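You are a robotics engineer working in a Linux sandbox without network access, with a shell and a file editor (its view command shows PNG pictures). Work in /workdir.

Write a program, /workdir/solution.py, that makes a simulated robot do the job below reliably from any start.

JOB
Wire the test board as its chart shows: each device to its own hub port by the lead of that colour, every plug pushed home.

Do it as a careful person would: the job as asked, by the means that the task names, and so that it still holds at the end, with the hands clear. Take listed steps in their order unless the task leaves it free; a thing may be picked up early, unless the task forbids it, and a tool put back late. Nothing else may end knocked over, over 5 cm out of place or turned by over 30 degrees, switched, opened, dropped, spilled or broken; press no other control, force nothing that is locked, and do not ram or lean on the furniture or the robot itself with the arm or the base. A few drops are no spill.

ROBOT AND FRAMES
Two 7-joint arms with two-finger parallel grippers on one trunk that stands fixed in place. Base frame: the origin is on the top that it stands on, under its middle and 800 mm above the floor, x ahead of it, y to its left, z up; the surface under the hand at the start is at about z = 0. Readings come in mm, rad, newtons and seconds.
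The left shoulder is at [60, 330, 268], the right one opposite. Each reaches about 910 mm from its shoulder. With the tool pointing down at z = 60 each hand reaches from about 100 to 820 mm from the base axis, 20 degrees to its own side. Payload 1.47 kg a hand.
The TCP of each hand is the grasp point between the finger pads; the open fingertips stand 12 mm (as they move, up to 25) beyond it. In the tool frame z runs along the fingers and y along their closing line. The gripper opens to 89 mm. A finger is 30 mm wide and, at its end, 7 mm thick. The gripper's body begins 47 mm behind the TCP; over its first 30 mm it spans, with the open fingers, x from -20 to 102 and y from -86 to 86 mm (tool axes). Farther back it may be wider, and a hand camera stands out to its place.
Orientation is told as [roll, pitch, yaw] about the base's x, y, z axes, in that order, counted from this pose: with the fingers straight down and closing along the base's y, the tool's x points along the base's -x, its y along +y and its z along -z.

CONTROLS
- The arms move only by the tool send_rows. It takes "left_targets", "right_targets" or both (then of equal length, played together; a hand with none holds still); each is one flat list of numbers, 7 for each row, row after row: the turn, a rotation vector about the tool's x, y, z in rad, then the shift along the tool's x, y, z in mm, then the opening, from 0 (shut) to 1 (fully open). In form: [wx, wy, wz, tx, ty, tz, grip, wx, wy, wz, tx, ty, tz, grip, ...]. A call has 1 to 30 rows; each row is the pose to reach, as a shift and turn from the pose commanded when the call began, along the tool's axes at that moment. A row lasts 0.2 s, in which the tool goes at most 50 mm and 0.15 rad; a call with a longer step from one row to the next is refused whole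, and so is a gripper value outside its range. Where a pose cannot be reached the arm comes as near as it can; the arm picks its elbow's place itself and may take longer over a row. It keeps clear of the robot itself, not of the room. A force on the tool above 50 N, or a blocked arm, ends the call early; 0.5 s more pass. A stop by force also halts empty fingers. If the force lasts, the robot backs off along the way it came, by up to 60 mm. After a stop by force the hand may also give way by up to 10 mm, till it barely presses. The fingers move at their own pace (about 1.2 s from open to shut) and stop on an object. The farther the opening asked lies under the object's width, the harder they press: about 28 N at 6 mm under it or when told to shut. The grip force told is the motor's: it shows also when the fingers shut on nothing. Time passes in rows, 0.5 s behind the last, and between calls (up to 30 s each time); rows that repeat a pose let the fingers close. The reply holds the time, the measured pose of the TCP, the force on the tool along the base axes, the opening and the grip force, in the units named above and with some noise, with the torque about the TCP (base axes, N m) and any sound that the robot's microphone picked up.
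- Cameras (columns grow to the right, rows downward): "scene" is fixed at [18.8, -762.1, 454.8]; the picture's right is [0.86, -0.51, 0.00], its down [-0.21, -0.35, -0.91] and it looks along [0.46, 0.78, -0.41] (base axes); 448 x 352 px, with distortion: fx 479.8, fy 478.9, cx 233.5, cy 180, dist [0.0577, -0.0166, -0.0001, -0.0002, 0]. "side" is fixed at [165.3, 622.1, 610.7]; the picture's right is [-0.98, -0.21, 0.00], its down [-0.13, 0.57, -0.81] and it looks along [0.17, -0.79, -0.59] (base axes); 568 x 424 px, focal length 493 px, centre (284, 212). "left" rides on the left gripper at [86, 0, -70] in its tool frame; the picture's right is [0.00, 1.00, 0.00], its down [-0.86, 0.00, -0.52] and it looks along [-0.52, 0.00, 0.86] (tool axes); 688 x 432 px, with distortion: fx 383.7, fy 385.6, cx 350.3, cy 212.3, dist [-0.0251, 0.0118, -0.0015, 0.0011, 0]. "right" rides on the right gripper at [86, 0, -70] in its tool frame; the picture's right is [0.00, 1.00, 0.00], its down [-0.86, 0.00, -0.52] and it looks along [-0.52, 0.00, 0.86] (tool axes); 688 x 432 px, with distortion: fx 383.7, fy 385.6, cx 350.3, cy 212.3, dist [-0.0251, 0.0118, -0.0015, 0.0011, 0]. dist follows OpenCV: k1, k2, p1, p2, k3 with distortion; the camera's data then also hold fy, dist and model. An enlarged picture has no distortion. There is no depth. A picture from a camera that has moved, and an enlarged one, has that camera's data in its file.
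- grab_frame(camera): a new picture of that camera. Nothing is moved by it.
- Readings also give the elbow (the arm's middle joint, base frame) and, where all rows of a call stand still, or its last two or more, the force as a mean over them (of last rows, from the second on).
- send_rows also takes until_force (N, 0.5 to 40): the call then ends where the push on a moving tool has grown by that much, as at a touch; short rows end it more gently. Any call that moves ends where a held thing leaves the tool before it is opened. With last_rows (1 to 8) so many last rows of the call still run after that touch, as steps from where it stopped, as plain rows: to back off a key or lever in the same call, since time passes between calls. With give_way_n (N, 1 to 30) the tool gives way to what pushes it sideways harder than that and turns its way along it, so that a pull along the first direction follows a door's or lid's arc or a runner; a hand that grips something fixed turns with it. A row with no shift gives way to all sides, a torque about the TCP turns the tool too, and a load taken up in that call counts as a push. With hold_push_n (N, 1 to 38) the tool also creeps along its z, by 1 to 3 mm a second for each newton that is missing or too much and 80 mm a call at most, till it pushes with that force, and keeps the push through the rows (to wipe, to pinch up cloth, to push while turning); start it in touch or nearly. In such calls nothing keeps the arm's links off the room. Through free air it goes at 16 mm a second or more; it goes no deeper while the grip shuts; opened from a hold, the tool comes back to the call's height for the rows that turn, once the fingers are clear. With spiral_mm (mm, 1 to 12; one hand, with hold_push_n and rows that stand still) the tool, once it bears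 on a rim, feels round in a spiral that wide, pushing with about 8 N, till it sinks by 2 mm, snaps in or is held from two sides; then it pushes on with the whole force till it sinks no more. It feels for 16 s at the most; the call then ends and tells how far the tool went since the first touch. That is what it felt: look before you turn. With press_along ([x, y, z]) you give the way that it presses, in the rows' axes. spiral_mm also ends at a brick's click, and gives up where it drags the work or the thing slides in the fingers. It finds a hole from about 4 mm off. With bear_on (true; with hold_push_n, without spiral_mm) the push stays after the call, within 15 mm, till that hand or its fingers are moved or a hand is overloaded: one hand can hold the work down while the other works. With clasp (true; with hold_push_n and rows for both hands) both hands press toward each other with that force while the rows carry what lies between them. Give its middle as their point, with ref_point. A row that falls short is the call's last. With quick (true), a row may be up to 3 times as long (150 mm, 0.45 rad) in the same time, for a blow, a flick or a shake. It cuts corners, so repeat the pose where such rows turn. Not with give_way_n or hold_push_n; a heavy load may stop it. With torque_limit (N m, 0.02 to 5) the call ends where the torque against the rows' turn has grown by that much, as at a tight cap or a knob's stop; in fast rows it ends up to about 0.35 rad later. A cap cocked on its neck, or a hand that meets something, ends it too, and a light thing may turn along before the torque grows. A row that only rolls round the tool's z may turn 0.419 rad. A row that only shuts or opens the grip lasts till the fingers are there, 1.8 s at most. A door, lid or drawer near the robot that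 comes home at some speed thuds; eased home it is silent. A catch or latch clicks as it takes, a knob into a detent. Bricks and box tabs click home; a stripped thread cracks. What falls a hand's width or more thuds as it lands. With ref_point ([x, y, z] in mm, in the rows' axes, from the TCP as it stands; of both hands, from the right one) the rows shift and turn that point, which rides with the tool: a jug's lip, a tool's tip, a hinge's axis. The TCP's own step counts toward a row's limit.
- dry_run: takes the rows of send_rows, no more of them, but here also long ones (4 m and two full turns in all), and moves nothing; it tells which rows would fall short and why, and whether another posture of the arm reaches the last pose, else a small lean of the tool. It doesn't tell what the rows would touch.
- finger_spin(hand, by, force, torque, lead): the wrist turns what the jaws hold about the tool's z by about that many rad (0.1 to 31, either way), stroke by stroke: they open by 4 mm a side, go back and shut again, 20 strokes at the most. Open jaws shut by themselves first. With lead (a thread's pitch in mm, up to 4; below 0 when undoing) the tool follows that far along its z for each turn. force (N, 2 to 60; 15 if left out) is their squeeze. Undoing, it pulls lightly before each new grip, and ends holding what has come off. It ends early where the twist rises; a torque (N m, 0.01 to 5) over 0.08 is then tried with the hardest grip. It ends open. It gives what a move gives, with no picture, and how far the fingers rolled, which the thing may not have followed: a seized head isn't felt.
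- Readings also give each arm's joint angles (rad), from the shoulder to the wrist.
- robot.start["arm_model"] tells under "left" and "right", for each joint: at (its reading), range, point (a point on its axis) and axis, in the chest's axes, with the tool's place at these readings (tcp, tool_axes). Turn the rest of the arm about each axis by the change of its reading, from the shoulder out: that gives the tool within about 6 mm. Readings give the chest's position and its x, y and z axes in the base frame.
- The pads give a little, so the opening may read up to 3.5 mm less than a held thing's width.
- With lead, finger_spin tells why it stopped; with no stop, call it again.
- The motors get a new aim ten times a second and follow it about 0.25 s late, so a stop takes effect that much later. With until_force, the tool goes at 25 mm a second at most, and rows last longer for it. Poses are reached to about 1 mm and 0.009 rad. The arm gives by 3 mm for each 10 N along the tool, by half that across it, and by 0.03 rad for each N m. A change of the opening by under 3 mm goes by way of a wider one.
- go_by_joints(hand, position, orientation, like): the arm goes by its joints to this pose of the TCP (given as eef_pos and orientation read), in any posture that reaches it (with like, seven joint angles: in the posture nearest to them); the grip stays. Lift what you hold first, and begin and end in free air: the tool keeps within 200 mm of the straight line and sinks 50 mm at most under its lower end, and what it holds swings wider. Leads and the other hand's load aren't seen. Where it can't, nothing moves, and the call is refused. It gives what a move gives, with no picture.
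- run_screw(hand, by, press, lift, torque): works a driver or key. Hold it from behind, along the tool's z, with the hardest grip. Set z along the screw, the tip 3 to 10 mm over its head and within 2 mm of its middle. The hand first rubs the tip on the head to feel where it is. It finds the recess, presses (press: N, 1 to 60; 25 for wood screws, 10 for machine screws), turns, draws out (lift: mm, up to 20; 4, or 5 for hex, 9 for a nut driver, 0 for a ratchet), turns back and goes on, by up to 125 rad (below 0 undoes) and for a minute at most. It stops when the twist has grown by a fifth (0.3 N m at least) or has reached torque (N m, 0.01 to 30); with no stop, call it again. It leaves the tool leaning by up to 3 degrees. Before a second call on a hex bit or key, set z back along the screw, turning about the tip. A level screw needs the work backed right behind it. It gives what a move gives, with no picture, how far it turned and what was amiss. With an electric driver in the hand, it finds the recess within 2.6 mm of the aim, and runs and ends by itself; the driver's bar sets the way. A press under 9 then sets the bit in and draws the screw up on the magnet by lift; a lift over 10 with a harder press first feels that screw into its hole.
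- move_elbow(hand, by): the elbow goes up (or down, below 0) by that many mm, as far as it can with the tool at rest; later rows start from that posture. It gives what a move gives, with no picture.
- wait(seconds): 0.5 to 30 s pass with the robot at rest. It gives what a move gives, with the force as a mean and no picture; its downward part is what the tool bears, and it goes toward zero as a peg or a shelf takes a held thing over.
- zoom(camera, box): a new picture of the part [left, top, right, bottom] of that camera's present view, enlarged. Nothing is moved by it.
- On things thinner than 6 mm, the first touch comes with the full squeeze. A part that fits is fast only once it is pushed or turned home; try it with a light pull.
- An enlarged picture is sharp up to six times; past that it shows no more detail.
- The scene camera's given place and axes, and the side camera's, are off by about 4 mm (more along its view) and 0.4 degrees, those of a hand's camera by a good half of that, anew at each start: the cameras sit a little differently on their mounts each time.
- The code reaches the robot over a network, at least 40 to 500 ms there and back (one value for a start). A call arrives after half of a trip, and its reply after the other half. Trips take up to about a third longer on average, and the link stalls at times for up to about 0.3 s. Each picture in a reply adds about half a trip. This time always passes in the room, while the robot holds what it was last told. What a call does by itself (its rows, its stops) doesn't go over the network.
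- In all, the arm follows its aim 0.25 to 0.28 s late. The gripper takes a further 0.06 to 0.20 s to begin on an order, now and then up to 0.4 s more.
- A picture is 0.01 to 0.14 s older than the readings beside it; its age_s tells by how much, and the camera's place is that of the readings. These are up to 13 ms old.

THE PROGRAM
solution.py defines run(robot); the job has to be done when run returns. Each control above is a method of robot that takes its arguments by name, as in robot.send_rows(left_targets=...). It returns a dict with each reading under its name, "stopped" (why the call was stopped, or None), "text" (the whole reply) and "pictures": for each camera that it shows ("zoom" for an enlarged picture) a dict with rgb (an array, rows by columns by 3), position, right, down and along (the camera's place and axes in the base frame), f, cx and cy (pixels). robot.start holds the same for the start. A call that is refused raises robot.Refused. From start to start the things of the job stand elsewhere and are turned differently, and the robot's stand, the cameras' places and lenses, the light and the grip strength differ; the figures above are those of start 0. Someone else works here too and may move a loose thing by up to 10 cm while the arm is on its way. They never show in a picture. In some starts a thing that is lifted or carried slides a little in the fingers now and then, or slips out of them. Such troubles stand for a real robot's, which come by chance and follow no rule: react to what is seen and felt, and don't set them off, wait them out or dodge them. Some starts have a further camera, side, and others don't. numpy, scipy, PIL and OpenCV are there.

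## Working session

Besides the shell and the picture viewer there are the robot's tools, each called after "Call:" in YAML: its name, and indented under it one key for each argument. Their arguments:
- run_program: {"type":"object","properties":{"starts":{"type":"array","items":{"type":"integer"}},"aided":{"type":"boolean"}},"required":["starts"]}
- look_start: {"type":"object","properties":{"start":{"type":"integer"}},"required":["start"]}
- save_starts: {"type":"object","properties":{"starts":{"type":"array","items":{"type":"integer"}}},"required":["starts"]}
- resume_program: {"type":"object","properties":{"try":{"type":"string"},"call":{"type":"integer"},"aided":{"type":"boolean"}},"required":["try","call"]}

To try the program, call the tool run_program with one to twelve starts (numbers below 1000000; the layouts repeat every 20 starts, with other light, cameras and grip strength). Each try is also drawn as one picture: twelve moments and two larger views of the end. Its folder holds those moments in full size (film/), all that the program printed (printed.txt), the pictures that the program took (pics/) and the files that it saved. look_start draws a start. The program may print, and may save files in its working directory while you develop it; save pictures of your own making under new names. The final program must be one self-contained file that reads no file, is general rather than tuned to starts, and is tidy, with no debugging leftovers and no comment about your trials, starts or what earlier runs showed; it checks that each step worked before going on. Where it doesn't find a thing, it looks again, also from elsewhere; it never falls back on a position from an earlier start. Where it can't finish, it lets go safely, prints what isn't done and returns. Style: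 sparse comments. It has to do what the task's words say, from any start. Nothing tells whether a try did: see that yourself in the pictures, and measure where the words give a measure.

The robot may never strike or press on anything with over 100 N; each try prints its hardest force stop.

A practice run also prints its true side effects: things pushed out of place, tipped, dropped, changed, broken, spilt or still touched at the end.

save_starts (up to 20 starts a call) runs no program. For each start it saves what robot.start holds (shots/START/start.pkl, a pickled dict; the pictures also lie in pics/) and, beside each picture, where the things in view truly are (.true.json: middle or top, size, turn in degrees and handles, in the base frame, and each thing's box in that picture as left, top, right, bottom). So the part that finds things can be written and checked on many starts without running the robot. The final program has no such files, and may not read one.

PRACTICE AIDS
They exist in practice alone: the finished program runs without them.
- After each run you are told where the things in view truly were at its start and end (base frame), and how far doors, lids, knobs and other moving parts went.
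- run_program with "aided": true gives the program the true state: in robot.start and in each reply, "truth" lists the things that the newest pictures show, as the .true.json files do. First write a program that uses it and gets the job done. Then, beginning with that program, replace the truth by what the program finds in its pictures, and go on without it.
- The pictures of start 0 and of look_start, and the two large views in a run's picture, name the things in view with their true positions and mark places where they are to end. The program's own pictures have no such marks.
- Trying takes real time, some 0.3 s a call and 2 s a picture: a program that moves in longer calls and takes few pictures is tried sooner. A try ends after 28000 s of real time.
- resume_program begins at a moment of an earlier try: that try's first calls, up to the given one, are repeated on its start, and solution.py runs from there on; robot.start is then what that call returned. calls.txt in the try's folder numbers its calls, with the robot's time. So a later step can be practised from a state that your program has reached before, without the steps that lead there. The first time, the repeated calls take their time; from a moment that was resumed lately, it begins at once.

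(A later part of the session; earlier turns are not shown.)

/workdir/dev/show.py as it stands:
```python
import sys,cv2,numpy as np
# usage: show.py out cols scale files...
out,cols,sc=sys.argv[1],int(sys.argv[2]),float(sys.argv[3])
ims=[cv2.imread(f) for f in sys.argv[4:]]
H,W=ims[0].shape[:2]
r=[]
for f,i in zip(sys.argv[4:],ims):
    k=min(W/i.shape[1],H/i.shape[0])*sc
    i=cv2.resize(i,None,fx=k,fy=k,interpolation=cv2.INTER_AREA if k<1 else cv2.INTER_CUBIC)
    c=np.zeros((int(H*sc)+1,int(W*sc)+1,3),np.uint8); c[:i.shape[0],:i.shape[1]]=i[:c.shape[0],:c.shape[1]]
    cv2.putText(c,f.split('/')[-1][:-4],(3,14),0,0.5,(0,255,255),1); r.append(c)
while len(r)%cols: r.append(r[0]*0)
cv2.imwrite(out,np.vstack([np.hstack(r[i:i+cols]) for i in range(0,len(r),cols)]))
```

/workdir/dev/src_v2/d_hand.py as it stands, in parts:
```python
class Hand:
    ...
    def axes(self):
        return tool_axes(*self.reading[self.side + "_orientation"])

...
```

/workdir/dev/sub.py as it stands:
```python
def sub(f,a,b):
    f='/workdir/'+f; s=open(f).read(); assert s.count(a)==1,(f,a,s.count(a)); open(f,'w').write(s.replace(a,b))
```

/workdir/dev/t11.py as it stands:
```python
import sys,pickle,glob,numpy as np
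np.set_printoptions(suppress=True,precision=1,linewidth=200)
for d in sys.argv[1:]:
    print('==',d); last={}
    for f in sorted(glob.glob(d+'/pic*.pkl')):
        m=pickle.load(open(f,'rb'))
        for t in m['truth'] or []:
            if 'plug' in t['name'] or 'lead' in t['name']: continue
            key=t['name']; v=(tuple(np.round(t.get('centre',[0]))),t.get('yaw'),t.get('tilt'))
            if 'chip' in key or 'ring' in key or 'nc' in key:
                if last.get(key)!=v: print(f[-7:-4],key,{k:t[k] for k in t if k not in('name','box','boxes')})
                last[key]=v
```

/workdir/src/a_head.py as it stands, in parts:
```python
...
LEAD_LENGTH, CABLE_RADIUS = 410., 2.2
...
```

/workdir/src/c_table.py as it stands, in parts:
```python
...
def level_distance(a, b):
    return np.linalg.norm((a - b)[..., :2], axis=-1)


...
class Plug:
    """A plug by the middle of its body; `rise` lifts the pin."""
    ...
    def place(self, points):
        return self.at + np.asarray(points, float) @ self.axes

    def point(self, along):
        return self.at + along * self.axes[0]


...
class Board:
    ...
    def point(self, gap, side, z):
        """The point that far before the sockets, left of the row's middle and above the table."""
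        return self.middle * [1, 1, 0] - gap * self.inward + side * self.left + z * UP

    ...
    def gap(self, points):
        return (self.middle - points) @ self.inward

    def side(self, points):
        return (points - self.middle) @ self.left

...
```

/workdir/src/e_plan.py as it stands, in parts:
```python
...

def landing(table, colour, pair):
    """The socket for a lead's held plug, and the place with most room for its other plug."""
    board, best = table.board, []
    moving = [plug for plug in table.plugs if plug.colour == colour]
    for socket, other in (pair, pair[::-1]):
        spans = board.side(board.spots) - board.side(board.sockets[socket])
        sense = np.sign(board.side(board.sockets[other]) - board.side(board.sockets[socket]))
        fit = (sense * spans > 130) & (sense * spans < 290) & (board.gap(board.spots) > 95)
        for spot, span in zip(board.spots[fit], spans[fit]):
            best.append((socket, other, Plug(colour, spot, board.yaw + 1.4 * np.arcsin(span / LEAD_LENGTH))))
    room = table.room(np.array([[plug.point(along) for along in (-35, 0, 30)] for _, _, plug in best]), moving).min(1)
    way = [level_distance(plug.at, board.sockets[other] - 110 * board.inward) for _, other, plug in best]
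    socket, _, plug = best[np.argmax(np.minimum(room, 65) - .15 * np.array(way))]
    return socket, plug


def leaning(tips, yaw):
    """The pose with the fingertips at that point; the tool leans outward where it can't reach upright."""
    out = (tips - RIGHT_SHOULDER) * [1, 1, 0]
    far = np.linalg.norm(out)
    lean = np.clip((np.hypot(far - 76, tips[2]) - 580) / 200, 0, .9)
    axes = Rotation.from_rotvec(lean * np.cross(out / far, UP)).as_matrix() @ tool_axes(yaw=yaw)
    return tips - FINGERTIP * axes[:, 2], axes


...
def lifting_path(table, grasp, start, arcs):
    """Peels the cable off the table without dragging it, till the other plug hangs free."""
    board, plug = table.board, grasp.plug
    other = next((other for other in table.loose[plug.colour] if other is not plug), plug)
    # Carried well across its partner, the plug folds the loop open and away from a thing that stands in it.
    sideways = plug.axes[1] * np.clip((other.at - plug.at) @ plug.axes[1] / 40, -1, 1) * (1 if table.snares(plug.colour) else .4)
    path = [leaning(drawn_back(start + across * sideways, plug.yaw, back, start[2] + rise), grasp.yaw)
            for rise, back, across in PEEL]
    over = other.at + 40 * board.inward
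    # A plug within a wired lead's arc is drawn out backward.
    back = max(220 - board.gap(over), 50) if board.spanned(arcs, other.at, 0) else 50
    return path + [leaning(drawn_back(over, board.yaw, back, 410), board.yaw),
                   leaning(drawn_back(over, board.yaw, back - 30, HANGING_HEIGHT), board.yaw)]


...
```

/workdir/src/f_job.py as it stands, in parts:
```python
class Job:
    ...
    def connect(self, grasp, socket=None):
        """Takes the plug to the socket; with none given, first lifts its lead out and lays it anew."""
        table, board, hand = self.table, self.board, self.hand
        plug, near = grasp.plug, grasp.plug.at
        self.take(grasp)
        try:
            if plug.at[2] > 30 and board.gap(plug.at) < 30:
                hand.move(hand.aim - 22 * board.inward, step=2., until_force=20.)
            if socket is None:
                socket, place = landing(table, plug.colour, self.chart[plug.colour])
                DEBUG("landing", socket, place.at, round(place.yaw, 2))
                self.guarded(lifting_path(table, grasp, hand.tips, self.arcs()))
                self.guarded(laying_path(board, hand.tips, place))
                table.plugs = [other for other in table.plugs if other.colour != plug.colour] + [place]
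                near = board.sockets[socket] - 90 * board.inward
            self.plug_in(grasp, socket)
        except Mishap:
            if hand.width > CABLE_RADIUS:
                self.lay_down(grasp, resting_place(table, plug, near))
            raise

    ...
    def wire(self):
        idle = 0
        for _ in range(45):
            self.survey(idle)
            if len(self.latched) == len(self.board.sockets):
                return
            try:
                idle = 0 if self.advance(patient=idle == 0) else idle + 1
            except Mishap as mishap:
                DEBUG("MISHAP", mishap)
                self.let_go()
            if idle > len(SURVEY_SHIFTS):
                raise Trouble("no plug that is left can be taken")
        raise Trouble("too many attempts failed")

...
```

```bash
cd /workdir && python3 - <<'E'
exec(open('/workdir/dev/sub.py').read())
s=open('src/e_plan.py').read()
a=s.index('def landing('); b=s.index('def leaning(')
s=s[:a]+'''def partner_side(table, plug):
    """The lead's other plug, and where it lies: from -1 (to the right of this one) to 1 (to its left)."""
    other = next((other for other in table.loose[plug.colour] if other is not plug), plug)
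    return other, np.clip((other.at - plug.at) @ plug.axes[1] / 40, -1, 1)


def landing(table, plug, pair):
    """The socket for a lead's held plug, and the place with most room for its other plug."""
    board, options = table.board, []
    for socket, other in (pair, pair[::-1]):
        spans = board.side(board.spots) - board.side(board.sockets[socket])
        sense = np.sign(board.side(board.sockets[other]) - board.side(board.sockets[socket]))
        fit = (sense * spans > 130) & (sense * spans < 290) & (board.gap(board.spots) > 95)
        # A lead lies flattest when it bends the way that it did before.
        merit = 5 * sense * partner_side(table, plug)[1] - .15 * level_distance(board.spots, board.sockets[other] - 110 * board.inward)
        options += [(bonus, socket, Plug(plug.colour, spot, board.yaw + 1.4 * np.arcsin(span / LEAD_LENGTH)))
                    for bonus, spot, span in zip(merit[fit], board.spots[fit], spans[fit])]
    outlines = np.array([[place.point(along) for along in (-35, 0, 30)] for _, _, place in options])
    room = table.room(outlines, [other for other in table.plugs if other.colour == plug.colour]).min(1)
    return options[np.argmax(np.minimum(room, 65) + [option[0] for option in options])][1:]


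'''+s[b:]
open('src/e_plan.py','w').write(s)
sub('src/e_plan.py','''    other = next((other for other in table.loose[plug.colour] if other is not plug), plug)
    # Carried''','''    other, side = partner_side(table, plug)
    # Carried''')
sub('src/e_plan.py','''np.clip((other.at - plug.at) @ plug.axes[1] / 40, -1, 1) * (1 if''','''side * (1 if''')
sub('src/f_job.py','landing(table, plug.colour, ','landing(table, plug, ')
sub('src/f_job.py','''        except Mishap:
            if hand.width''','''        except (Mishap, self.robot.Refused):
            if hand.width''')
sub('src/f_job.py','''            except Mishap as mishap:''','''            except (Mishap, self.robot.Refused) as mishap:''')
E
python3 dev/build.py dev; cat > dev/sum.sh <<'E'
for d in "$@"; do echo "== $d $(tail -1 $d/calls.txt | cut -d' ' -f1,2) $(cat $d/printed.txt | head -1 | cut -c1-60)"; grep -E "STEP|MISHAP|landing|Traceback" $d/log.txt | python3 -c "
import sys,re
o=[]
for l in sys.stdin:
    l=l.strip()
    l=re.sub(r\"\(('\w+',? ?)+\)\",lambda m:''.join(w[0] for w in re.findall(r'\w+',m.group(0))),l)
    l=re.sub(r'\[ *(-?[\d.]+) +(-?[\d.]+) +(-?[\d.]+) *\]',lambda m:'(%d,%d%s)'%(float(m[1]),float(m[2]),'' if float(m[3])==7 else ',z%d'%float(m[3])),l)
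    o.append(l.replace('STEP ','').replace('second','2nd').replace('first','1st').replace('landing','L'))
print('; '.join(o))"; done
E
```

```text
1180 lines
```

Call:
run_program:
  starts: [100,102,104,106,110,111,112,113,118,119]
  aided: true

```text
start 100: the program ran to its end; ended at 595 s after 221 calls; force stops 0; side effects: none; picture: runs/013_start100/film.png
truly, at the start (base frame, mm): green lead middle [210.0, 193.0, 3.0]; green plug middle [338.0, 163.0, 7.0], turned -118.0 degrees; green plug middle [308.0, 106.0, 7.0], turned -118.0 degrees; red lead middle [212.0, -13.0, 5.0]; red plug middle [334.0, 17.0, 7.0], turned -95.0 degrees; red plug middle [342.0, -48.0, 7.0], turned -90.0 degrees; blue lead middle [238.0, -72.0, 3.0]; blue plug middle [365.0, -91.0, 7.0], turned -117.0 degrees; blue plug middle [342.0, -155.0, 7.0], turned -111.0 degrees; yellow lead middle [266.0, -226.0, 3.0]; yellow plug middle [396.0, -213.0, 7.0], turned -98.0 degrees; yellow plug middle [387.0, -277.0, 7.0], turned -98.0 degrees; blue chip capsule middle [162.0, 215.0, 6.0], turned 180.0 degrees; brass ballast ring middle [172.0, 265.0, 6.0], turned 180.0 degrees
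truly, at the end (base frame, mm): green lead middle [330.0, 12.0, 28.0]; green plug middle [439.0, -79.0, 40.0], turned -90.0 degrees; green plug middle [439.0, 80.0, 40.0], turned -50.0 degrees; red lead middle [322.0, -103.0, 21.0]; red plug middle [439.0, -3.0, 40.0], turned -90.0 degrees; red plug middle [438.0, -200.0, 41.0], turned -4.0 degrees; blue lead middle [319.0, -202.0, 19.0]; blue plug middle [439.0, -117.0, 40.0], turned -90.0 degrees; blue plug middle [439.0, -285.0, 40.0], turned -90.0 degrees; yellow lead middle [323.0, 54.0, 21.0]; yellow plug middle [439.0, 165.0, 40.0], turned -90.0 degrees; yellow plug middle [439.0, -41.0, 40.0], turned -90.0 degrees; carrier leaflet middle [449.0, 520.0, 133.0], turned -90.0 degrees; red funnel insert middle [230.0, 445.0, 14.0], turned 180.0 degrees; numbered carrier body middle [168.0, 442.0, 15.0], turned -160.0 degrees; ribbed carrier foot middle [197.0, 510.0, 9.0], turned 180.0 degrees
All four leads are wired as the chart shows, every plug pushed home.

start 102: the program ran to its end; ended at 585 s after 221 calls; force stops 0; side effects: none; picture: runs/013_start102/film.png
truly, at the start (base frame, mm): green lead middle [236.0, 179.0, 3.0]; green plug middle [362.0, 143.0, 7.0], turned -120.0 degrees; green plug middle [330.0, 88.0, 7.0], turned -120.0 degrees; red lead middle [215.0, 0.0, 3.0]; red plug middle [345.0, 18.0, 7.0], turned -96.0 degrees; red plug middle [338.0, -45.0, 7.0], turned -96.0 degrees; blue lead middle [279.0, -129.0, 3.0]; blue plug middle [404.0, -95.0, 7.0], turned -89.0 degrees; blue plug middle [406.0, -159.0, 7.0], turned -89.0 degrees; yellow lead middle [194.0, -312.0, 3.0]; yellow plug middle [294.0, -228.0, 7.0], turned -64.0 degrees; yellow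 plug middle [322.0, -286.0, 7.0], turned -64.0 degrees; blue chip capsule middle [162.0, 215.0, 6.0], turned -180.0 degrees
truly, at the end (base frame, mm): green lead middle [329.0, 9.0, 28.0]; green plug middle [439.0, -79.0, 40.0], turned -90.0 degrees; green plug middle [439.0, 80.0, 40.0], turned -179.0 degrees; red lead middle [321.0, -100.0, 19.0]; red plug middle [438.0, -3.0, 41.0], turned -89.0 degrees; red plug middle [438.0, -200.0, 39.0], turned -90.0 degrees; blue lead middle [319.0, -200.0, 17.0]; blue plug middle [439.0, -117.0, 40.0], turned -90.0 degrees; blue plug middle [438.0, -285.0, 39.0], turned -90.0 degrees; yellow lead middle [324.0, 48.0, 21.0]; yellow plug middle [439.0, 165.0, 40.0], turned -90.0 degrees; yellow plug middle [439.0, -41.0, 40.0], turned -90.0 degrees; carrier leaflet middle [449.0, 520.0, 133.0], turned -90.0 degrees
All four leads are wired as the chart shows, every plug pushed home.

start 104: the program ran to its end; ended at 620 s after 221 calls; force stops 0; side effects: none; picture: runs/013_start104/film.png
truly, at the start (base frame, mm): green lead middle [214.0, 157.0, 3.0]; green plug middle [344.0, 148.0, 7.0], turned -108.0 degrees; green plug middle [324.0, 88.0, 7.0], turned -108.0 degrees; red lead middle [212.0, -9.0, 3.0]; red plug middle [332.0, 41.0, 7.0], turned -82.0 degrees; red plug middle [342.0, -22.0, 7.0], turned -82.0 degrees; blue lead middle [290.0, -170.0, 3.0]; blue plug middle [388.0, -84.0, 7.0], turned -63.0 degrees; blue plug middle [417.0, -141.0, 7.0], turned -63.0 degrees; yellow lead middle [204.0, -228.0, 4.0]; yellow plug middle [333.0, -229.0, 7.0], turned -105.0 degrees; yellow plug middle [319.0, -293.0, 7.0], turned -105.0 degrees; blue chip capsule middle [162.0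, 215.0, 6.0], turned 180.0 degrees; brass ballast ring middle [172.0, 265.0, 6.0], turned 180.0 degrees
truly, at the end (base frame, mm): green lead middle [330.0, 11.0, 29.0]; green plug middle [439.0, -79.0, 40.0], turned -90.0 degrees; green plug middle [439.0, 80.0, 40.0], turned -117.0 degrees; red lead middle [322.0, -101.0, 20.0]; red plug middle [439.0, -3.0, 40.0], turned -90.0 degrees; red plug middle [439.0, -200.0, 40.0], turned -90.0 degrees; blue lead middle [319.0, -199.0, 18.0]; blue plug middle [438.0, -117.0, 41.0], turned -90.0 degrees; blue plug middle [439.0, -285.0, 40.0], turned -90.0 degrees; yellow lead middle [324.0, 51.0, 21.0]; yellow plug middle [439.0, 165.0, 40.0], turned -90.0 degrees; yellow plug middle [439.0, -41.0, 40.0], turned -90.0 degrees; carrier leaflet middle [449.0, 520.0, 133.0], turned -90.0 degrees; red funnel insert middle [230.0, 445.0, 14.0], turned 180.0 degrees; numbered carrier body middle [168.0, 442.0, 15.0], turned -160.0 degrees; ribbed carrier foot middle [197.0, 510.0, 9.0], turned 180.0 degrees
All four leads are wired as the chart shows, every plug pushed home.

start 106: the program ran to its end; ended at 563 s after 220 calls; force stops 0; side effects: none; picture: runs/013_start106/film.png
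truly, at the start (base frame, mm): green lead middle [225.0, 190.0, 3.0]; green plug middle [355.0, 186.0, 7.0], turned -106.0 degrees; green plug middle [337.0, 124.0, 7.0], turned -106.0 degrees; red lead middle [248.0, -23.0, 3.0]; red plug middle [374.0, 10.0, 7.0], turned -89.0 degrees; red plug middle [375.0, -54.0, 7.0], turned -89.0 degrees; blue lead middle [258.0, -134.0, 3.0]; blue plug middle [387.0, -113.0, 7.0], turned -95.0 degrees; blue plug middle [381.0, -177.0, 7.0], turned -95.0 degrees; yellow lead middle [215.0, -254.0, 3.0]; yellow plug middle [341.0, -221.0, 7.0], turned -89.0 degrees; yellow plug middle [342.0, -285.0, 7.0], turned -89.0 degrees; blue chip capsule middle [162.0, 215.0, 6.0], turned 180.0 degrees; brass ballast ring middle [172.0, 265.0, 6.0], turned 180.0 degrees
truly, at the end (base frame, mm): green lead middle [330.0, 11.0, 28.0]; green plug middle [439.0, -79.0, 40.0], turned -90.0 degrees; green plug middle [439.0, 80.0, 40.0], turned -64.0 degrees; red lead middle [322.0, -100.0, 19.0]; red plug middle [439.0, -3.0, 40.0], turned -90.0 degrees; red plug middle [439.0, -200.0, 40.0], turned -90.0 degrees; blue lead middle [320.0, -201.0, 18.0]; blue plug middle [439.0, -117.0, 40.0], turned -90.0 degrees; blue plug middle [439.0, -285.0, 40.0], turned -90.0 degrees; yellow lead middle [324.0, 52.0, 21.0]; yellow plug middle [439.0, 165.0, 40.0], turned -90.0 degrees; yellow plug middle [439.0, -41.0, 40.0], turned -90.0 degrees; carrier leaflet middle [449.0, 520.0, 133.0], turned -90.0 degrees; red funnel insert middle [230.0, 445.0, 14.0], turned 180.0 degrees; numbered carrier body middle [168.0, 442.0, 15.0], turned -160.0 degrees; ribbed carrier foot middle [197.0, 510.0, 9.0], turned 180.0 degrees
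All four leads are wired as the chart shows, every plug pushed home.

start 110: the program ran to its end; ended at 569 s after 202 calls; force stops 0; side effects: none; picture: runs/013_start110/film.png
truly, at the start (base frame, mm): green lead middle [201.0, 180.0, 3.0]; green plug middle [332.0, 186.0, 7.0], turned -102.0 degrees; green plug middle [319.0, 123.0, 7.0], turned -102.0 degrees; red lead middle [251.0, -23.0, 3.0]; red plug middle [378.0, 5.0, 7.0], turned -92.0 degrees; red plug middle [376.0, -59.0, 7.0], turned -92.0 degrees; blue lead middle [243.0, -137.0, 3.0]; blue plug middle [372.0, -121.0, 7.0], turned -97.0 degrees; blue plug middle [365.0, -184.0, 7.0], turned -97.0 degrees; yellow lead middle [232.0, -297.0, 3.0]; yellow plug middle [358.0, -266.0, 7.0], turned -90.0 degrees; yellow plug middle [358.0, -330.0, 7.0], turned -90.0 degrees; blue chip capsule middle [161.0, 210.0, 6.0], turned -176.0 degrees
truly, at the end (base frame, mm): green lead middle [330.0, 12.0, 29.0]; green plug middle [438.0, -79.0, 41.0], turned -91.0 degrees; green plug middle [439.0, 80.0, 40.0], turned -36.0 degrees; red lead middle [322.0, -102.0, 20.0]; red plug middle [439.0, -3.0, 40.0], turned -90.0 degrees; red plug middle [439.0, -200.0, 40.0], turned -90.0 degrees; blue lead middle [320.0, -200.0, 18.0]; blue plug middle [439.0, -117.0, 40.0], turned -90.0 degrees; blue plug middle [439.0, -285.0, 40.0], turned -90.0 degrees; yellow lead middle [323.0, 52.0, 22.0]; yellow plug middle [439.0, 165.0, 40.0], turned -90.0 degrees; yellow plug middle [439.0, -41.0, 40.0], turned -90.0 degrees; carrier leaflet middle [449.0, 520.0, 133.0], turned -90.0 degrees
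All four leads are wired as the chart shows, every plug pushed home.

start 111: the program ran to its end; ended at 807 s after 343 calls; force stops 0; side effects: none; picture: runs/013_start111/film.png
truly, at the start (base frame, mm): green lead middle [217.0, 178.0, 3.0]; green plug middle [353.0, 176.0, 7.0], turned -120.0 degrees; green plug middle [321.0, 121.0, 7.0], turned -120.0 degrees; red lead middle [240.0, -14.0, 3.0]; red plug middle [346.0, 63.0, 7.0], turned -68.0 degrees; red plug middle [370.0, 4.0, 7.0], turned -68.0 degrees; blue lead middle [246.0, -133.0, 3.0]; blue plug middle [370.0, -94.0, 7.0], turned -86.0 degrees; blue plug middle [375.0, -158.0, 7.0], turned -86.0 degrees; yellow lead middle [244.0, -228.0, 3.0]; yellow plug middle [375.0, -231.0, 7.0], turned -106.0 degrees; yellow plug middle [357.0, -292.0, 7.0], turned -106.0 degrees; blue chip capsule middle [162.0, 215.0, 6.0], turned 180.0 degrees; brass ballast ring middle [172.0, 265.0, 6.0], turned 180.0 degrees
truly, at the end (base frame, mm): green lead middle [331.0, 20.0, 30.0]; green plug middle [439.0, -79.0, 40.0], turned -90.0 degrees; green plug middle [439.0, 80.0, 41.0], turned -162.0 degrees; red lead middle [322.0, -99.0, 20.0]; red plug middle [439.0, -3.0, 40.0], turned -90.0 degrees; red plug middle [439.0, -200.0, 40.0], turned -90.0 degrees; blue lead middle [319.0, -204.0, 20.0]; blue plug middle [439.0, -117.0, 40.0], turned -90.0 degrees; blue plug middle [439.0, -285.0, 40.0], turned -90.0 degrees; yellow lead middle [328.0, 64.0, 29.0]; yellow plug middle [438.0, -41.0, 39.0], turned -90.0 degrees; yellow plug middle [439.0, 165.0, 40.0], turned -44.0 degrees; carrier leaflet middle [449.0, 520.0, 133.0], turned -90.0 degrees; blue chip capsule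 middle [159.0, 218.0, 6.0], turned 169.0 degrees; red funnel insert middle [230.0, 445.0, 14.0], turned 180.0 degrees; brass ballast ring middle [172.0, 265.0, 6.0], turned 180.0 degrees
All four leads are wired as the chart shows, every plug pushed home.

start 112: the program ran to its end; ended at 598 s after 222 calls; force stops 0; side effects: none; picture: runs/013_start112/film.png
truly, at the start (base frame, mm): green lead middle [166.0, 98.0, 4.0]; green plug middle [289.0, 144.0, 7.0], turned -84.0 degrees; green plug middle [296.0, 80.0, 7.0], turned -84.0 degrees; red lead middle [282.0, 81.0, 3.0]; red plug middle [404.0, 129.0, 7.0], turned -83.0 degrees; red plug middle [412.0, 65.0, 7.0], turned -83.0 degrees; blue lead middle [239.0, -139.0, 4.0]; blue plug middle [366.0, -93.0, 7.0], turned -84.0 degrees; blue plug middle [364.0, -162.0, 7.0], turned -83.0 degrees; yellow lead middle [246.0, -217.0, 3.0]; yellow plug middle [377.0, -221.0, 7.0], turned -100.0 degrees; yellow plug middle [359.0, -281.0, 7.0], turned -107.0 degrees; blue chip capsule middle [162.0, 215.0, 6.0], turned 180.0 degrees; brass ballast ring middle [172.0, 265.0, 6.0], turned 180.0 degrees
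truly, at the end (base frame, mm): green lead middle [318.0, 1.0, 22.0]; green plug middle [439.0, 80.0, 40.0], turned -90.0 degrees; green plug middle [439.0, -79.0, 40.0], turned 19.0 degrees; red lead middle [322.0, -98.0, 19.0]; red plug middle [438.0, -3.0, 41.0], turned -89.0 degrees; red plug middle [439.0, -200.0, 40.0], turned -90.0 degrees; blue lead middle [320.0, -204.0, 18.0]; blue plug middle [439.0, -117.0, 40.0], turned -90.0 degrees; blue plug middle [439.0, -285.0, 40.0], turned -90.0 degrees; yellow lead middle [323.0, 61.0, 21.0]; yellow plug middle [439.0, 165.0, 40.0], turned -90.0 degrees; yellow plug middle [439.0, -41.0, 40.0], turned -90.0 degrees; carrier leaflet middle [449.0, 520.0, 133.0], turned -90.0 degrees; red funnel insert middle [230.0, 445.0, 14.0], turned 180.0 degrees; numbered carrier body middle [168.0, 442.0, 15.0], turned -160.0 degrees; ribbed carrier foot middle [197.0, 510.0, 9.0], turned 180.0 degrees
All four leads are wired as the chart shows, every plug pushed home.

start 113: the program ran to its end; ended at 593 s after 207 calls; force stops 0; side effects: none; picture: runs/013_start113/film.png
truly, at the start (base frame, mm): green lead middle [163.0, 73.0, 3.0]; green plug middle [280.0, 132.0, 7.0], turned -77.0 degrees; green plug middle [294.0, 69.0, 7.0], turned -77.0 degrees; red lead middle [297.0, 97.0, 6.0]; red plug middle [426.0, 87.0, 7.0], turned -109.0 degrees; red plug middle [405.0, 26.0, 7.0], turned -109.0 degrees; blue lead middle [204.0, -109.0, 4.0]; blue plug middle [345.0, -67.0, 7.0], turned -81.0 degrees; blue plug middle [311.0, -133.0, 7.0], turned -73.0 degrees; yellow lead middle [238.0, -194.0, 4.0]; yellow plug middle [351.0, -200.0, 7.0], turned -118.0 degrees; yellow plug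 middle [363.0, -267.0, 7.0], turned -112.0 degrees; blue chip capsule middle [162.0, 265.0, 6.0], turned 180.0 degrees
truly, at the end (base frame, mm): green lead middle [318.0, 51.0, 20.0]; green plug middle [439.0, 130.0, 40.0], turned -90.0 degrees; green plug middle [439.0, -29.0, 40.0], turned -90.0 degrees; red lead middle [321.0, -50.0, 20.0]; red plug middle [439.0, 47.0, 40.0], turned -90.0 degrees; red plug middle [438.0, -150.0, 41.0], turned -91.0 degrees; blue lead middle [319.0, -152.0, 18.0]; blue plug middle [439.0, -67.0, 40.0], turned -90.0 degrees; blue plug middle [439.0, -235.0, 40.0], turned -90.0 degrees; yellow lead middle [329.0, 116.0, 30.0]; yellow plug middle [439.0, 215.0, 40.0], turned -70.0 degrees; yellow plug middle [439.0, 9.0, 39.0], turned 90.0 degrees; carrier leaflet middle [449.0, 570.0, 133.0], turned -90.0 degrees
All four leads are wired as the chart shows, every plug pushed home.

start 118: the program ran to its end; ended at 812 s after 360 calls; force stops 0; side effects: none; picture: runs/013_start118/film.png
truly, at the start (base frame, mm): green lead middle [203.0, 159.0, 3.0]; green plug middle [334.0, 137.0, 7.0], turned -117.0 degrees; green plug middle [305.0, 80.0, 7.0], turned -117.0 degrees; red lead middle [272.0, 27.0, 3.0]; red plug middle [401.0, 12.0, 7.0], turned -111.0 degrees; red plug middle [379.0, -48.0, 7.0], turned -111.0 degrees; blue lead middle [268.0, -174.0, 4.0]; blue plug middle [381.0, -118.0, 7.0], turned -75.0 degrees; blue plug middle [398.0, -180.0, 7.0], turned -75.0 degrees; yellow lead middle [186.0, -175.0, 3.0]; yellow plug middle [315.0, -192.0, 7.0], turned -112.0 degrees; yellow plug middle [292.0, -252.0, 7.0], turned -112.0 degrees; blue chip capsule middle [162.0,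 215.0, 6.0], turned 180.0 degrees
truly, at the end (base frame, mm): green lead middle [331.0, 14.0, 27.0]; green plug middle [439.0, -79.0, 40.0], turned -90.0 degrees; green plug middle [439.0, 80.0, 40.0], turned 55.0 degrees; red lead middle [322.0, -101.0, 20.0]; red plug middle [439.0, -3.0, 40.0], turned -89.0 degrees; red plug middle [439.0, -200.0, 40.0], turned -90.0 degrees; blue lead middle [320.0, -199.0, 18.0]; blue plug middle [439.0, -117.0, 40.0], turned -90.0 degrees; blue plug middle [439.0, -285.0, 40.0], turned -90.0 degrees; yellow lead middle [327.0, 63.0, 29.0]; yellow plug middle [439.0, -41.0, 40.0], turned -90.0 degrees; yellow plug middle [439.0, 165.0, 40.0], turned -50.0 degrees; carrier leaflet middle [449.0, 520.0, 133.0], turned -90.0 degrees; blue chip capsule middle [162.0, 216.0, 6.0], turned 179.0 degrees; red funnel insert middle [230.0, 445.0, 14.0], turned 180.0 degrees; brass ballast ring middle [172.0, 265.0, 6.0], turned 180.0 degrees
All four leads are wired as the chart shows, every plug pushed home.

start 119: the program ran to its end; ended at 651 s after 222 calls; force stops 0; side effects: none; picture: runs/013_start119/film.png
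truly, at the start (base frame, mm): green lead middle [185.0, 246.0, 3.0]; green plug middle [312.0, 213.0, 7.0], turned -119.0 degrees; green plug middle [281.0, 157.0, 7.0], turned -119.0 degrees; red lead middle [272.0, 55.0, 3.0]; red plug middle [383.0, 124.0, 7.0], turned -72.0 degrees; red plug middle [402.0, 64.0, 7.0], turned -72.0 degrees; blue lead middle [236.0, -43.0, 3.0]; blue plug middle [359.0, 0.0, 7.0], turned -85.0 degrees; blue plug middle [365.0, -64.0, 7.0], turned -85.0 degrees; yellow lead middle [213.0, -171.0, 3.0]; yellow plug middle [343.0, -174.0, 7.0], turned -105.0 degrees; yellow plug middle [326.0, -235.0, 7.0], turned -105.0 degrees; blue chip capsule middle [162.0, 265.0, 6.0], turned 180.0 degrees; brass ballast ring middle [172.0, 315.0, 6.0], turned 180.0 degrees
truly, at the end (base frame, mm): green lead middle [330.0, 61.0, 28.0]; green plug middle [439.0, -29.0, 40.0], turned -90.0 degrees; green plug middle [439.0, 130.0, 40.0], turned 168.0 degrees; red lead middle [322.0, -51.0, 20.0]; red plug middle [439.0, 47.0, 40.0], turned -90.0 degrees; red plug middle [439.0, -150.0, 40.0], turned -90.0 degrees; blue lead middle [319.0, -153.0, 19.0]; blue plug middle [438.0, -67.0, 40.0], turned -90.0 degrees; blue plug middle [438.0, -235.0, 40.0], turned -90.0 degrees; yellow lead middle [324.0, 103.0, 21.0]; yellow plug middle [439.0, 215.0, 40.0], turned -90.0 degrees; yellow plug middle [439.0, 9.0, 40.0], turned -90.0 degrees; carrier leaflet middle [449.0, 570.0, 133.0], turned -90.0 degrees; red funnel insert middle [230.0, 495.0, 14.0], turned 180.0 degrees; numbered carrier body middle [168.0, 492.0, 15.0], turned -160.0 degrees; brass ballast ring middle [172.0, 315.0, 6.0], turned 180.0 degrees
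All four leads are wired as the chart shows, every plug pushed home.
```

```bash
cd /workdir; bash dev/sum.sh runs/013_start11[128] runs/013_start113; grep -h "seated" runs/013_*/log.txt | grep -vc snap; python3 dev/t11.py runs/013_* | grep -E "==|capsule|ring" | sed -E "s/'size[^]]*\], //; s/, 'foot.*//; s/blue chip //; s/brass ballast //" | awk '/==/{if(s)print s; s=$2; next}{s=s" |"$0}END{print s}' | tr -d "'{}" | sed 's/centre: //g; s/\.0//g; s/yaw: //g; s/tilt: //g' | cut -c10-200; python3 dev/show.py v/a.png 3 0.66 $(ls runs/013_start111/table*.png | sed -n 6,14p)  $(ls runs/013_start118/table*.png | sed -n '6,14p')
```

```text
== runs/013_start111 343 806.5 All four leads are wired as the chart shows, every plug push
1st brgy (375,-157); aside yellow (358,-292) (354,-323); 1st brgy (375,-157); L 7 (344,-114) 0.6; 2nd blue (321,-123) [5]; 1st rgy (370,4); L 6 (344,-5) 0.69; 2nd red (326,-9) [2]; 1st gy (353,176); L 4 (344,79) 0.56; 2nd green (318,47) [1]; 1st y (354,-322); L 3 (344,164) 0.74; MISHAP the hand was stopped; 1st y (369,-230); L 3 (344,164) 0.74; 2nd yellow (341,166) [0]; press 1; press 2; press 4; press 5; press 6; press 7
== runs/013_start112 222 598.1 All four leads are wired as the chart shows, every plug push
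1st brgy (365,-161); aside yellow (359,-281) (355,-323); 1st brgy (364,-161); L 7 (345,-114) 0.6; 2nd blue (320,-123) [5]; 1st rgy (413,65); L 6 (345,-5) 0.69; 2nd red (332,-8) [2]; 1st gy (317,129); L 4 (345,79) 0.56; 2nd green (326,62) [1]; 1st y (354,-322); L 3 (345,164) 0.74; 2nd yellow (318,140) [0]
== runs/013_start118 360 811.7 All four leads are wired as the chart shows, every plug push
1st brgy (398,-180); aside yellow (292,-253) (274,-300); 1st brgy (398,-180); L 7 (334,-115) 0.6; 2nd blue (311,-131) [5]; 1st rgy (379,-49); L 6 (344,-6) 0.69; 2nd red (328,-14) [2]; 1st gy (334,136); L 4 (344,78) 0.56; 2nd green (318,54) [1]; 1st y (315,-190); L 3 (344,163) 0.74; MISHAP the hand was stopped; 1st y (311,-274); MISHAP the plug isn't held; 1st y (362,-241); L 3 (344,163) 0.74; 2nd yellow (331,165) [0]; press 1; press 2; press 4; press 5; press 6; press 7
== runs/013_start113 207 592.9 All four leads are wired as the chart shows, every plug push
1st brgy (312,-133); L 7 (344,-64) 0.6; 2nd blue (325,-63) [5]; 1st rgy (405,25); L 6 (354,28) 0.63; 2nd red (341,23) [2]; 1st gy (294,68); L 4 (344,129) 0.55; 2nd green (326,128) [1]; 1st y (322,-245); L 3 (345,214) 0.73; 2nd yellow (332,213) [0]
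0
start100 |001 capsule [162, 215, 6], 180, 0 |002 ring [172, 265, 6], 180, 0
start102 |001 capsule [162, 215, 6], -180, 0 |002 ring [172, 265, 6], 180, 0
start104 |001 capsule [162, 215, 6], 180, 0 |002 ring [172, 265, 6], 180, 0
start106 |001 capsule [162, 215, 6], 180, 0 |002 ring [172, 265, 6], 180, 0
start110 |001 capsule [161, 210, 6], -176, 0 |010 ring [172, 265, 6], 180, 0
start111 |001 capsule [162, 215, 6], 180, 0 |002 ring [172, 265, 6], 180, 0 |036 capsule [159, 218, 6], 169, 0
start112 |001 capsule [162, 215, 6], 180, 0 |002 ring [172, 265, 6], 180, 0
start113 |002 capsule [162, 265, 6], 180, 0 |010 ring [172, 315, 6], 180, 0
start118 |001 capsule [162, 215, 6], 180, 0 |012 ring [172, 265, 6], 180, 0 |036 capsule [162, 216, 6], 179, 0
start119 |001 ring [172, 315, 6], 180, 0 |002 capsule [162, 265, 6], 180, 0
```

View /workdir/v/a.png

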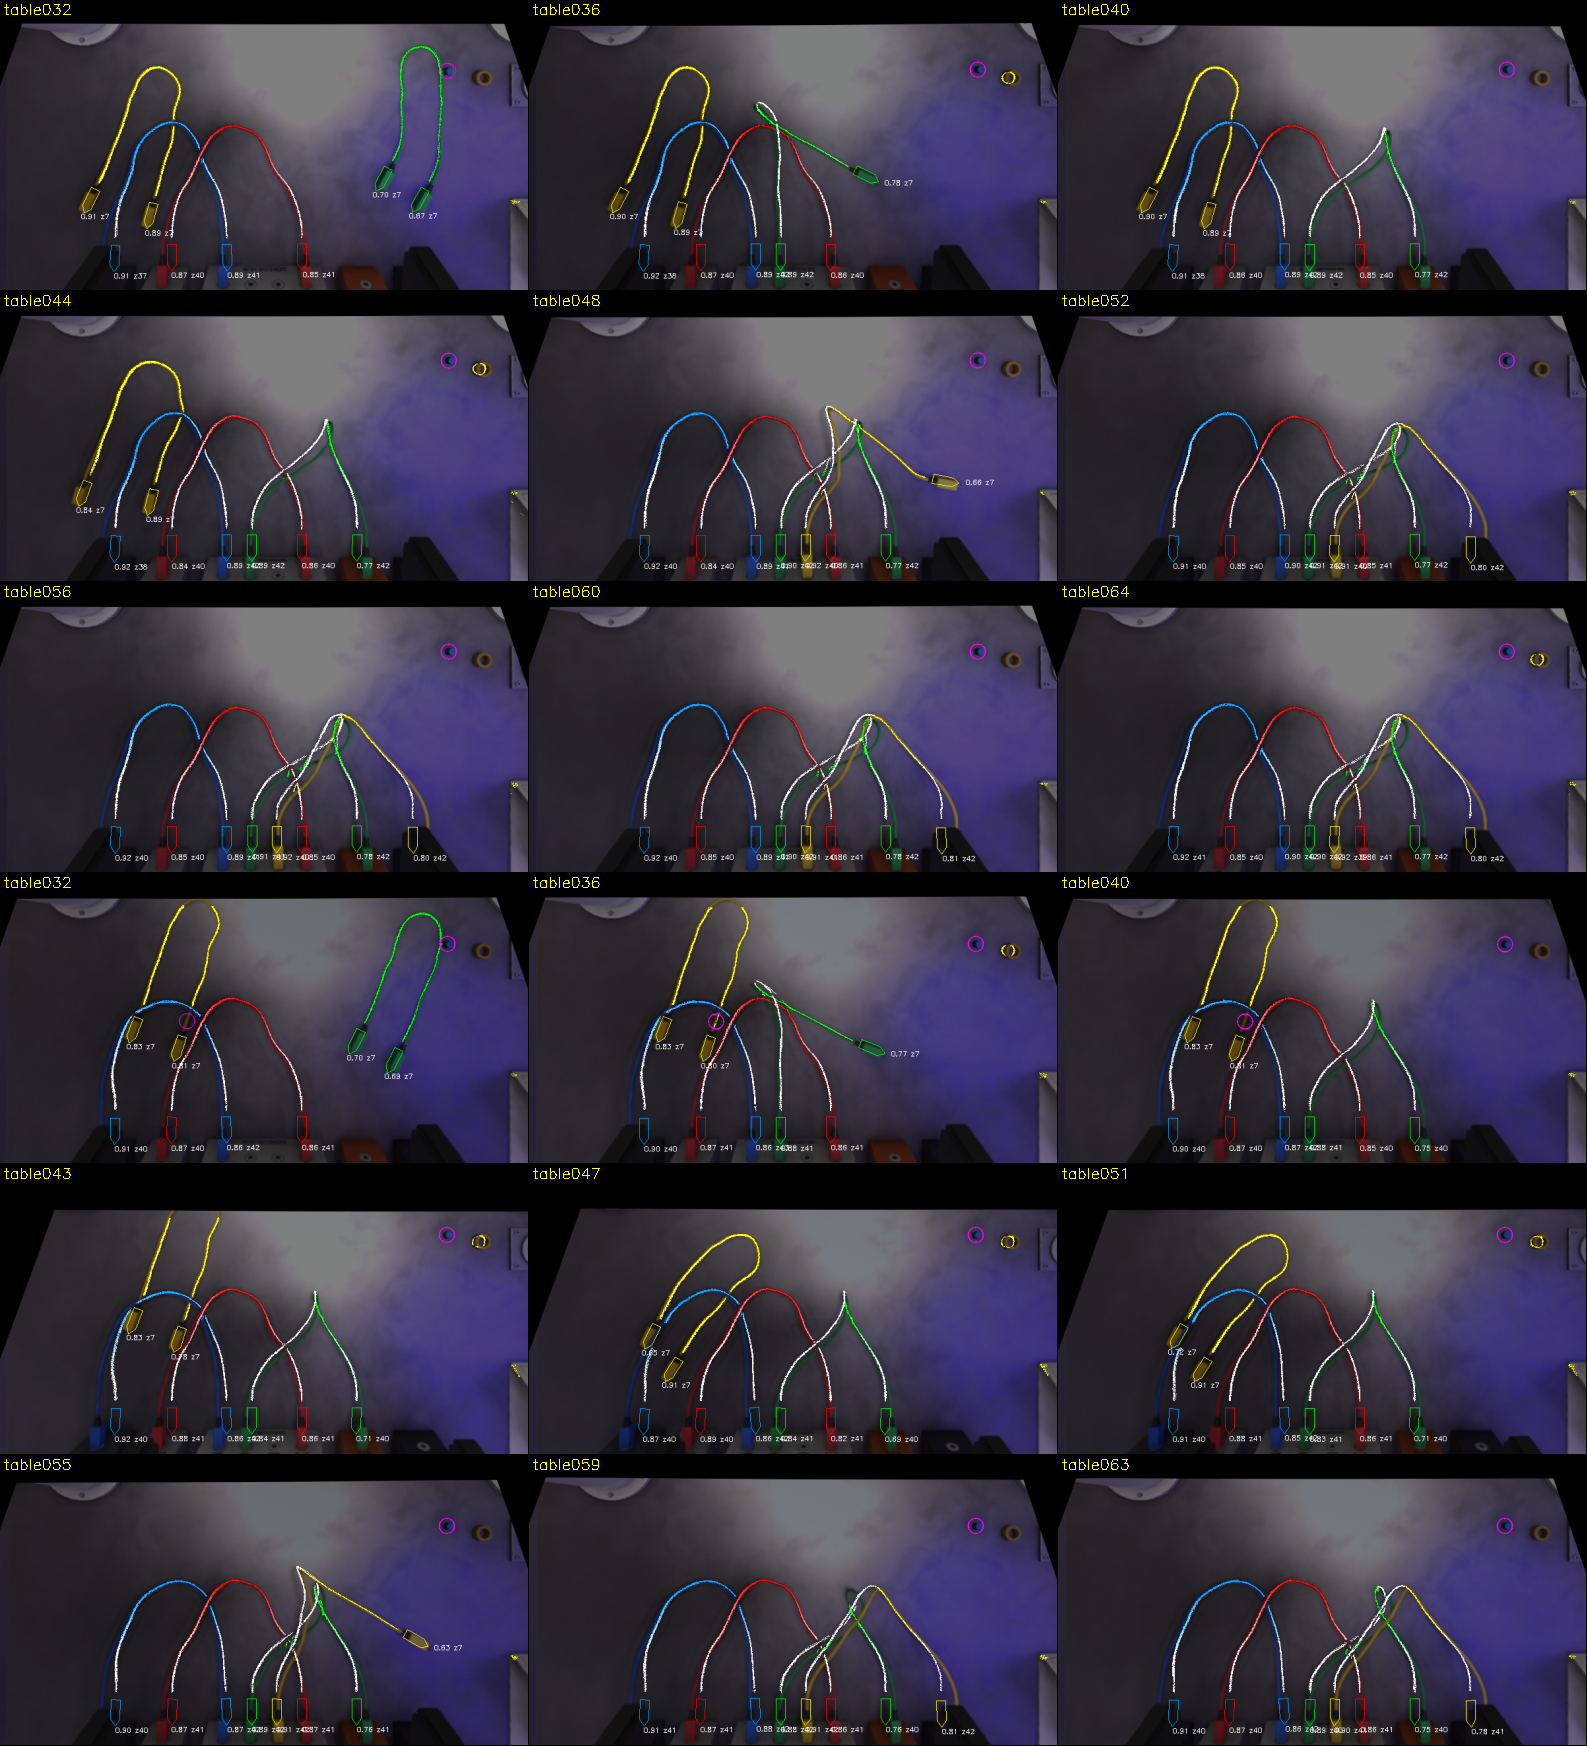

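```bash
cd /workdir && grep -A13 "STEP aside" runs/013_start118/log.txt | cut -c1-230 | tail -7; echo; for s in 111 118; do grep -B8 "MISHAP" runs/013_start$s/log.txt | cut -c1-220 | head -20; done; grep -A12 "STEP first ('yellow" runs/013_start100/log.txt | cut -c1-150 | tail -4
```

```text
   mv 58.9 r [ 288.  -250.9   30.2] rpy [ 0.   -0.   -0.38] err [ 0.2  0.3 -0.4] [0. 0. 1.] F [ 0.4 -0.7  0.5] w 14.1  
   mv 64.5 r [ 269.7 -298.6   89.7] rpy [-0.  -0.  -0.5] err [-1.   0.9 -0.7] [ 2. -3.  0.] F [-0.4 -0.9  0.1] w 14.1 {'until_force': 7.0} 
   mv 67.6 r [ 269.7 -298.6   30.7] rpy [-0.  -0.  -0.5] err [-0.2  0.3  1. ] [ 3. -3.  0.] F [ 0.2 -0.2 -0.1] w 14.1 {'until_force': 3.0} 
   mv 68.5 r [ 269.5 -298.3   31.7] rpy [-0.  -0.  -0.5] err [0.2 0.1 0.3] [ 0. -2. -2.] F [-0.5  0.  -0.3] w 14.1  
   mv 69.7 r [ 269.6 -298.2   31.8] rpy [-0.  -0.  -0.5] err [0.1 0.1 0. ] [ 0. -1.  1.] F [ 0.  -0.3  0.3] w 24.0  
   mv 71.6 r [ 269.6 -298.2  101.9] rpy [ 0.   0.  -0.5] err [ 1.  -1.6  0.4] [-4.  3. -1.] F [ 0.4 -0.6 -0.3] w 24.0  
   mv 73.9 r [ 279.1 -230.8  370. ] rpy [ 0.    0.27 -0.  ] err [-1.4 -0.6 -1.6] [-0.  2.  1.] F [-0.8 -0.1  0. ] w 88.7  

   mv 477.4 r [ 350.3 -319.2   30.9] rpy [ 0.    0.   -0.45] err [0.2 0.1 0.4] [-0.  0. -3.] F [ 0.9  0.  -0.4] w 14.2  
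landing 3 [344.43 164.84   7.  ] 0.74
   mv 491.9 r [ 244.8 -231.6  473.3] rpy [ 0.   -0.   -0.48] err [  39.6    4.9 -148.9] [ -1.  -2. 477.] F [ 0.7  0.1 -1.3] w 14.2 {'until_force': 4.0} ["stopped in row 22 (right hand): the force on the tool changed by a
   mv 503.3 r [ 350.7 -328.6   91.3] rpy [ 0.    0.   -0.49] err [-1.3 -1.3 -0.7] [-0. -0. -7.] F [0.1 0.3 0.2] w 14.2 {'until_force': 7.0} 
   mv 506.4 r [ 350.7 -328.6   32.3] rpy [-0.   0.  -0.5] err [ 0.7 -0.1 -0.4] [1. 0. 2.] F [-0.5  0.4  0.5] w 14.2 {'until_force': 3.0} 
   mv 507.2 r [ 351.4 -328.7   31.9] rpy [ 0.   0.  -0.5] err [0.2 0.  0.2] [-1.  0.  1.] F [1.1 0.4 1. ] w 14.2  
   mv 508.6 r [ 351.5 -328.7   32. ] rpy [ 0.   0.  -0.5] err [0.1 0.  0. ] [-0. -0.  0.] F [0.3 0.4 0.4] w 24.0  
   mv 510.3 r [ 351.6 -328.7  102. ] rpy [ 0.  -0.  -0.5] err [-0.1 -0.4  1.4] [-0. -2.  0.] F [-0.6  0.2 -0.2] w 24.0  
MISHAP the hand was stopped
   mv 476.9 r [ 306.5 -186.6   30.8] rpy [-0.    0.   -0.32] err [ 0.1 -0.5  0.2] [ 1.  1. -2.] F [-0.4  0.2  0.1] w 13.8  
landing 3 [344.34 163.76   7.  ] 0.74
   mv 482.3 r [ 246.1 -257.3  473.3] rpy [ 0.   -0.   -0.33] err [  19.1   83.3 -345.5] [  0.  -2. 326.] F [ 2.7 -0.5 -1.5] w 13.8 {'until_force': 4.0} ["stopped in row 8 (right hand): the force on the tool changed by as
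   mv 487.8 r [ 355.6 -234.7   91. ] rpy [-0.   -0.   -0.47] err [-1.5 -0.7 -1.5] [ 2. -2.  2.] F [-1.  -0.4 -0.6] w 13.8 {'until_force': 7.0} 
   mv 490.8 r [ 355.6 -234.7   32. ] rpy [-0.   -0.   -0.47] err [-1.5 -0.9  0.3] [ 2. -2.  0.] F [0.4 0.1 0.6] w 13.8 {'until_force': 3.0} 
   mv 491.7 r [ 354.1 -235.6   32.3] rpy [-0.   -0.   -0.47] err [-0.1 -0.2  0.1] [ 1. -1.  2.] F [ 0.2 -0.3 -0.2] w 13.8  
   mv 493.0 r [ 354.  -235.7   32.3] rpy [ 0.   -0.   -0.47] err [-1.1  0.5 -0.1] [-1. -0.  1.] F [-0.6  0.3 -0.4] w 24.0  
   mv 494.7 r [ 353.5 -235.4  102.3] rpy [ 0.   -0.   -0.47] err [-0.1 -0.9  0.9] [-1. -2.  1.] F [ 0.4  0.3 -0.1] w 24.0  
MISHAP the hand was stopped
--
   mv 511.6 r [ 307.3 -272.4  125.5] rpy [ 0.    0.   -0.48] err [-2.3  1.1  2.6] [ 0.  4. -1.] F [0.8 0.2 0.5] w 24.8  
   pic 48 None [ 0.58 -0.7  -0.38  2.91 -0.3   0.92 -2.2 ] cpu 47.4
close y 0.65 [-1 -2  0] -2 -> y 0.93 [-1 -1  0] -1 -5.0 -0.48 25.0
   mv 513.0 r [ 307.3 -271.5   80.5] rpy [-0.01 -0.   -0.45] err [ 0.5 -0.4  0.6] [ 5. -1.  4.] F [ 0.2 -0.2 -0.4] w 24.8  
   mv 515.3 r [ 307.3 -271.5   42.5] rpy [ 0.   -0.   -0.45] err [ 1.6 -0.1 -1. ] [-2. -2.  1.] F [ 0.   0.4 -0.5] w 24.8 {'until_force': 3.0} 
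   mv 516.6 r [ 307.3 -271.5   30.5] rpy [ 0.   -0.   -0.45] err [-1.   0.7  0.3] [ 0. -2.  1.] F [-0.8 -0.5  0. ] w 24.8 {'until_force': 3.0} 
   mv 522.3 r [ 306.8 -271.2   30.6] rpy [ 0.   -0.   -0.45] err [-0.   0.9  0.4] [-2. -3.  0.] F [0.  0.3 1.4] w 15.3  
   mv 523.6 r [ 306.8 -270.7   30.8] rpy [ 0.    0.   -0.45] err [ 0.1 -0.3 -0.1] [-0.  4.  0.] F [-0.3 -0.7  0.3] w 25.2  
MISHAP the plug isn't held
   mv 492.5 r [ 240.3 -213.7  454.2] rpy [ 0. -0. -0.] err [0.9 0.4 0.3] [-2. -3.  4.] F [0.4 0.7 0.4] w 13.8 {'until_force': 4.0} 
   mv 497.1 r [ 265.3 -213.7  550. ] rpy [ 0.   -0.   -0.01] err [ 0.6  0.2 -0.1] [-2. -3.  5.] F [ 0.3  0.2 -1.1] w 13.8 {'until_force': 4.0} 
   mv 518.0 r [390.  144.3 459.5] rpy [ 0.39 -0.26 -0.05] err [-0.1 -0.1  0.6] [ 4.  2. -0.] F [-0.7 -0.4 -0.7] w 13.8 {'until_force': 4.0} 
   mv 529.6 r [245.5  16.6 265. ] rpy [-0.    0.01  0.  ] err [0.1 0.9 0.2] [2. 5. 0.] F [0.6 1.2 0.7] w 13.8 {'until_force': 4.0} 
```

```bash
cd /workdir && grep -E "^table" runs/013_start118/log.txt | sed -E 's/things.*//' | grep -oE "y 0[^|]*" | head -10 | tr '\n' ';'; echo; python3 dev/show.py v/a.png 3 0.66 $(ls runs/013_start118/table*.png | sed -n '1,4p') runs/013_start112/table02[48].png  runs/013_start112/table032.png runs/013_start113/table0{12,16}.png
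```

```text
y 0.92 [-1 -1  0] -0@[ 292. -254.] ;y 0.85 [ 0 -1  0] 0@[ 316. -194.] ;y 0.91 [-1 -1  0] -1@[ 273. -301.] ;y 0.86 [ 0 -1  0] 1@[ 316. -194.] ;y 0.91 [-1 -1  0] -0@[ 273. -301.] ;y 0.86 [ 0 -1  0] 0@[ 316. -190.] ;y 0.86 [ 0 -1  0] 0@[ 316. -190.] ;y 0.83 [-1 -1  0] -1@[ 287. -257.] ;y 0.85 [ 0 -1  0] -0@[ 316. -190.] ;y 0.83 [ 0 -1  0] -0@[ 287. -258.] ;
```

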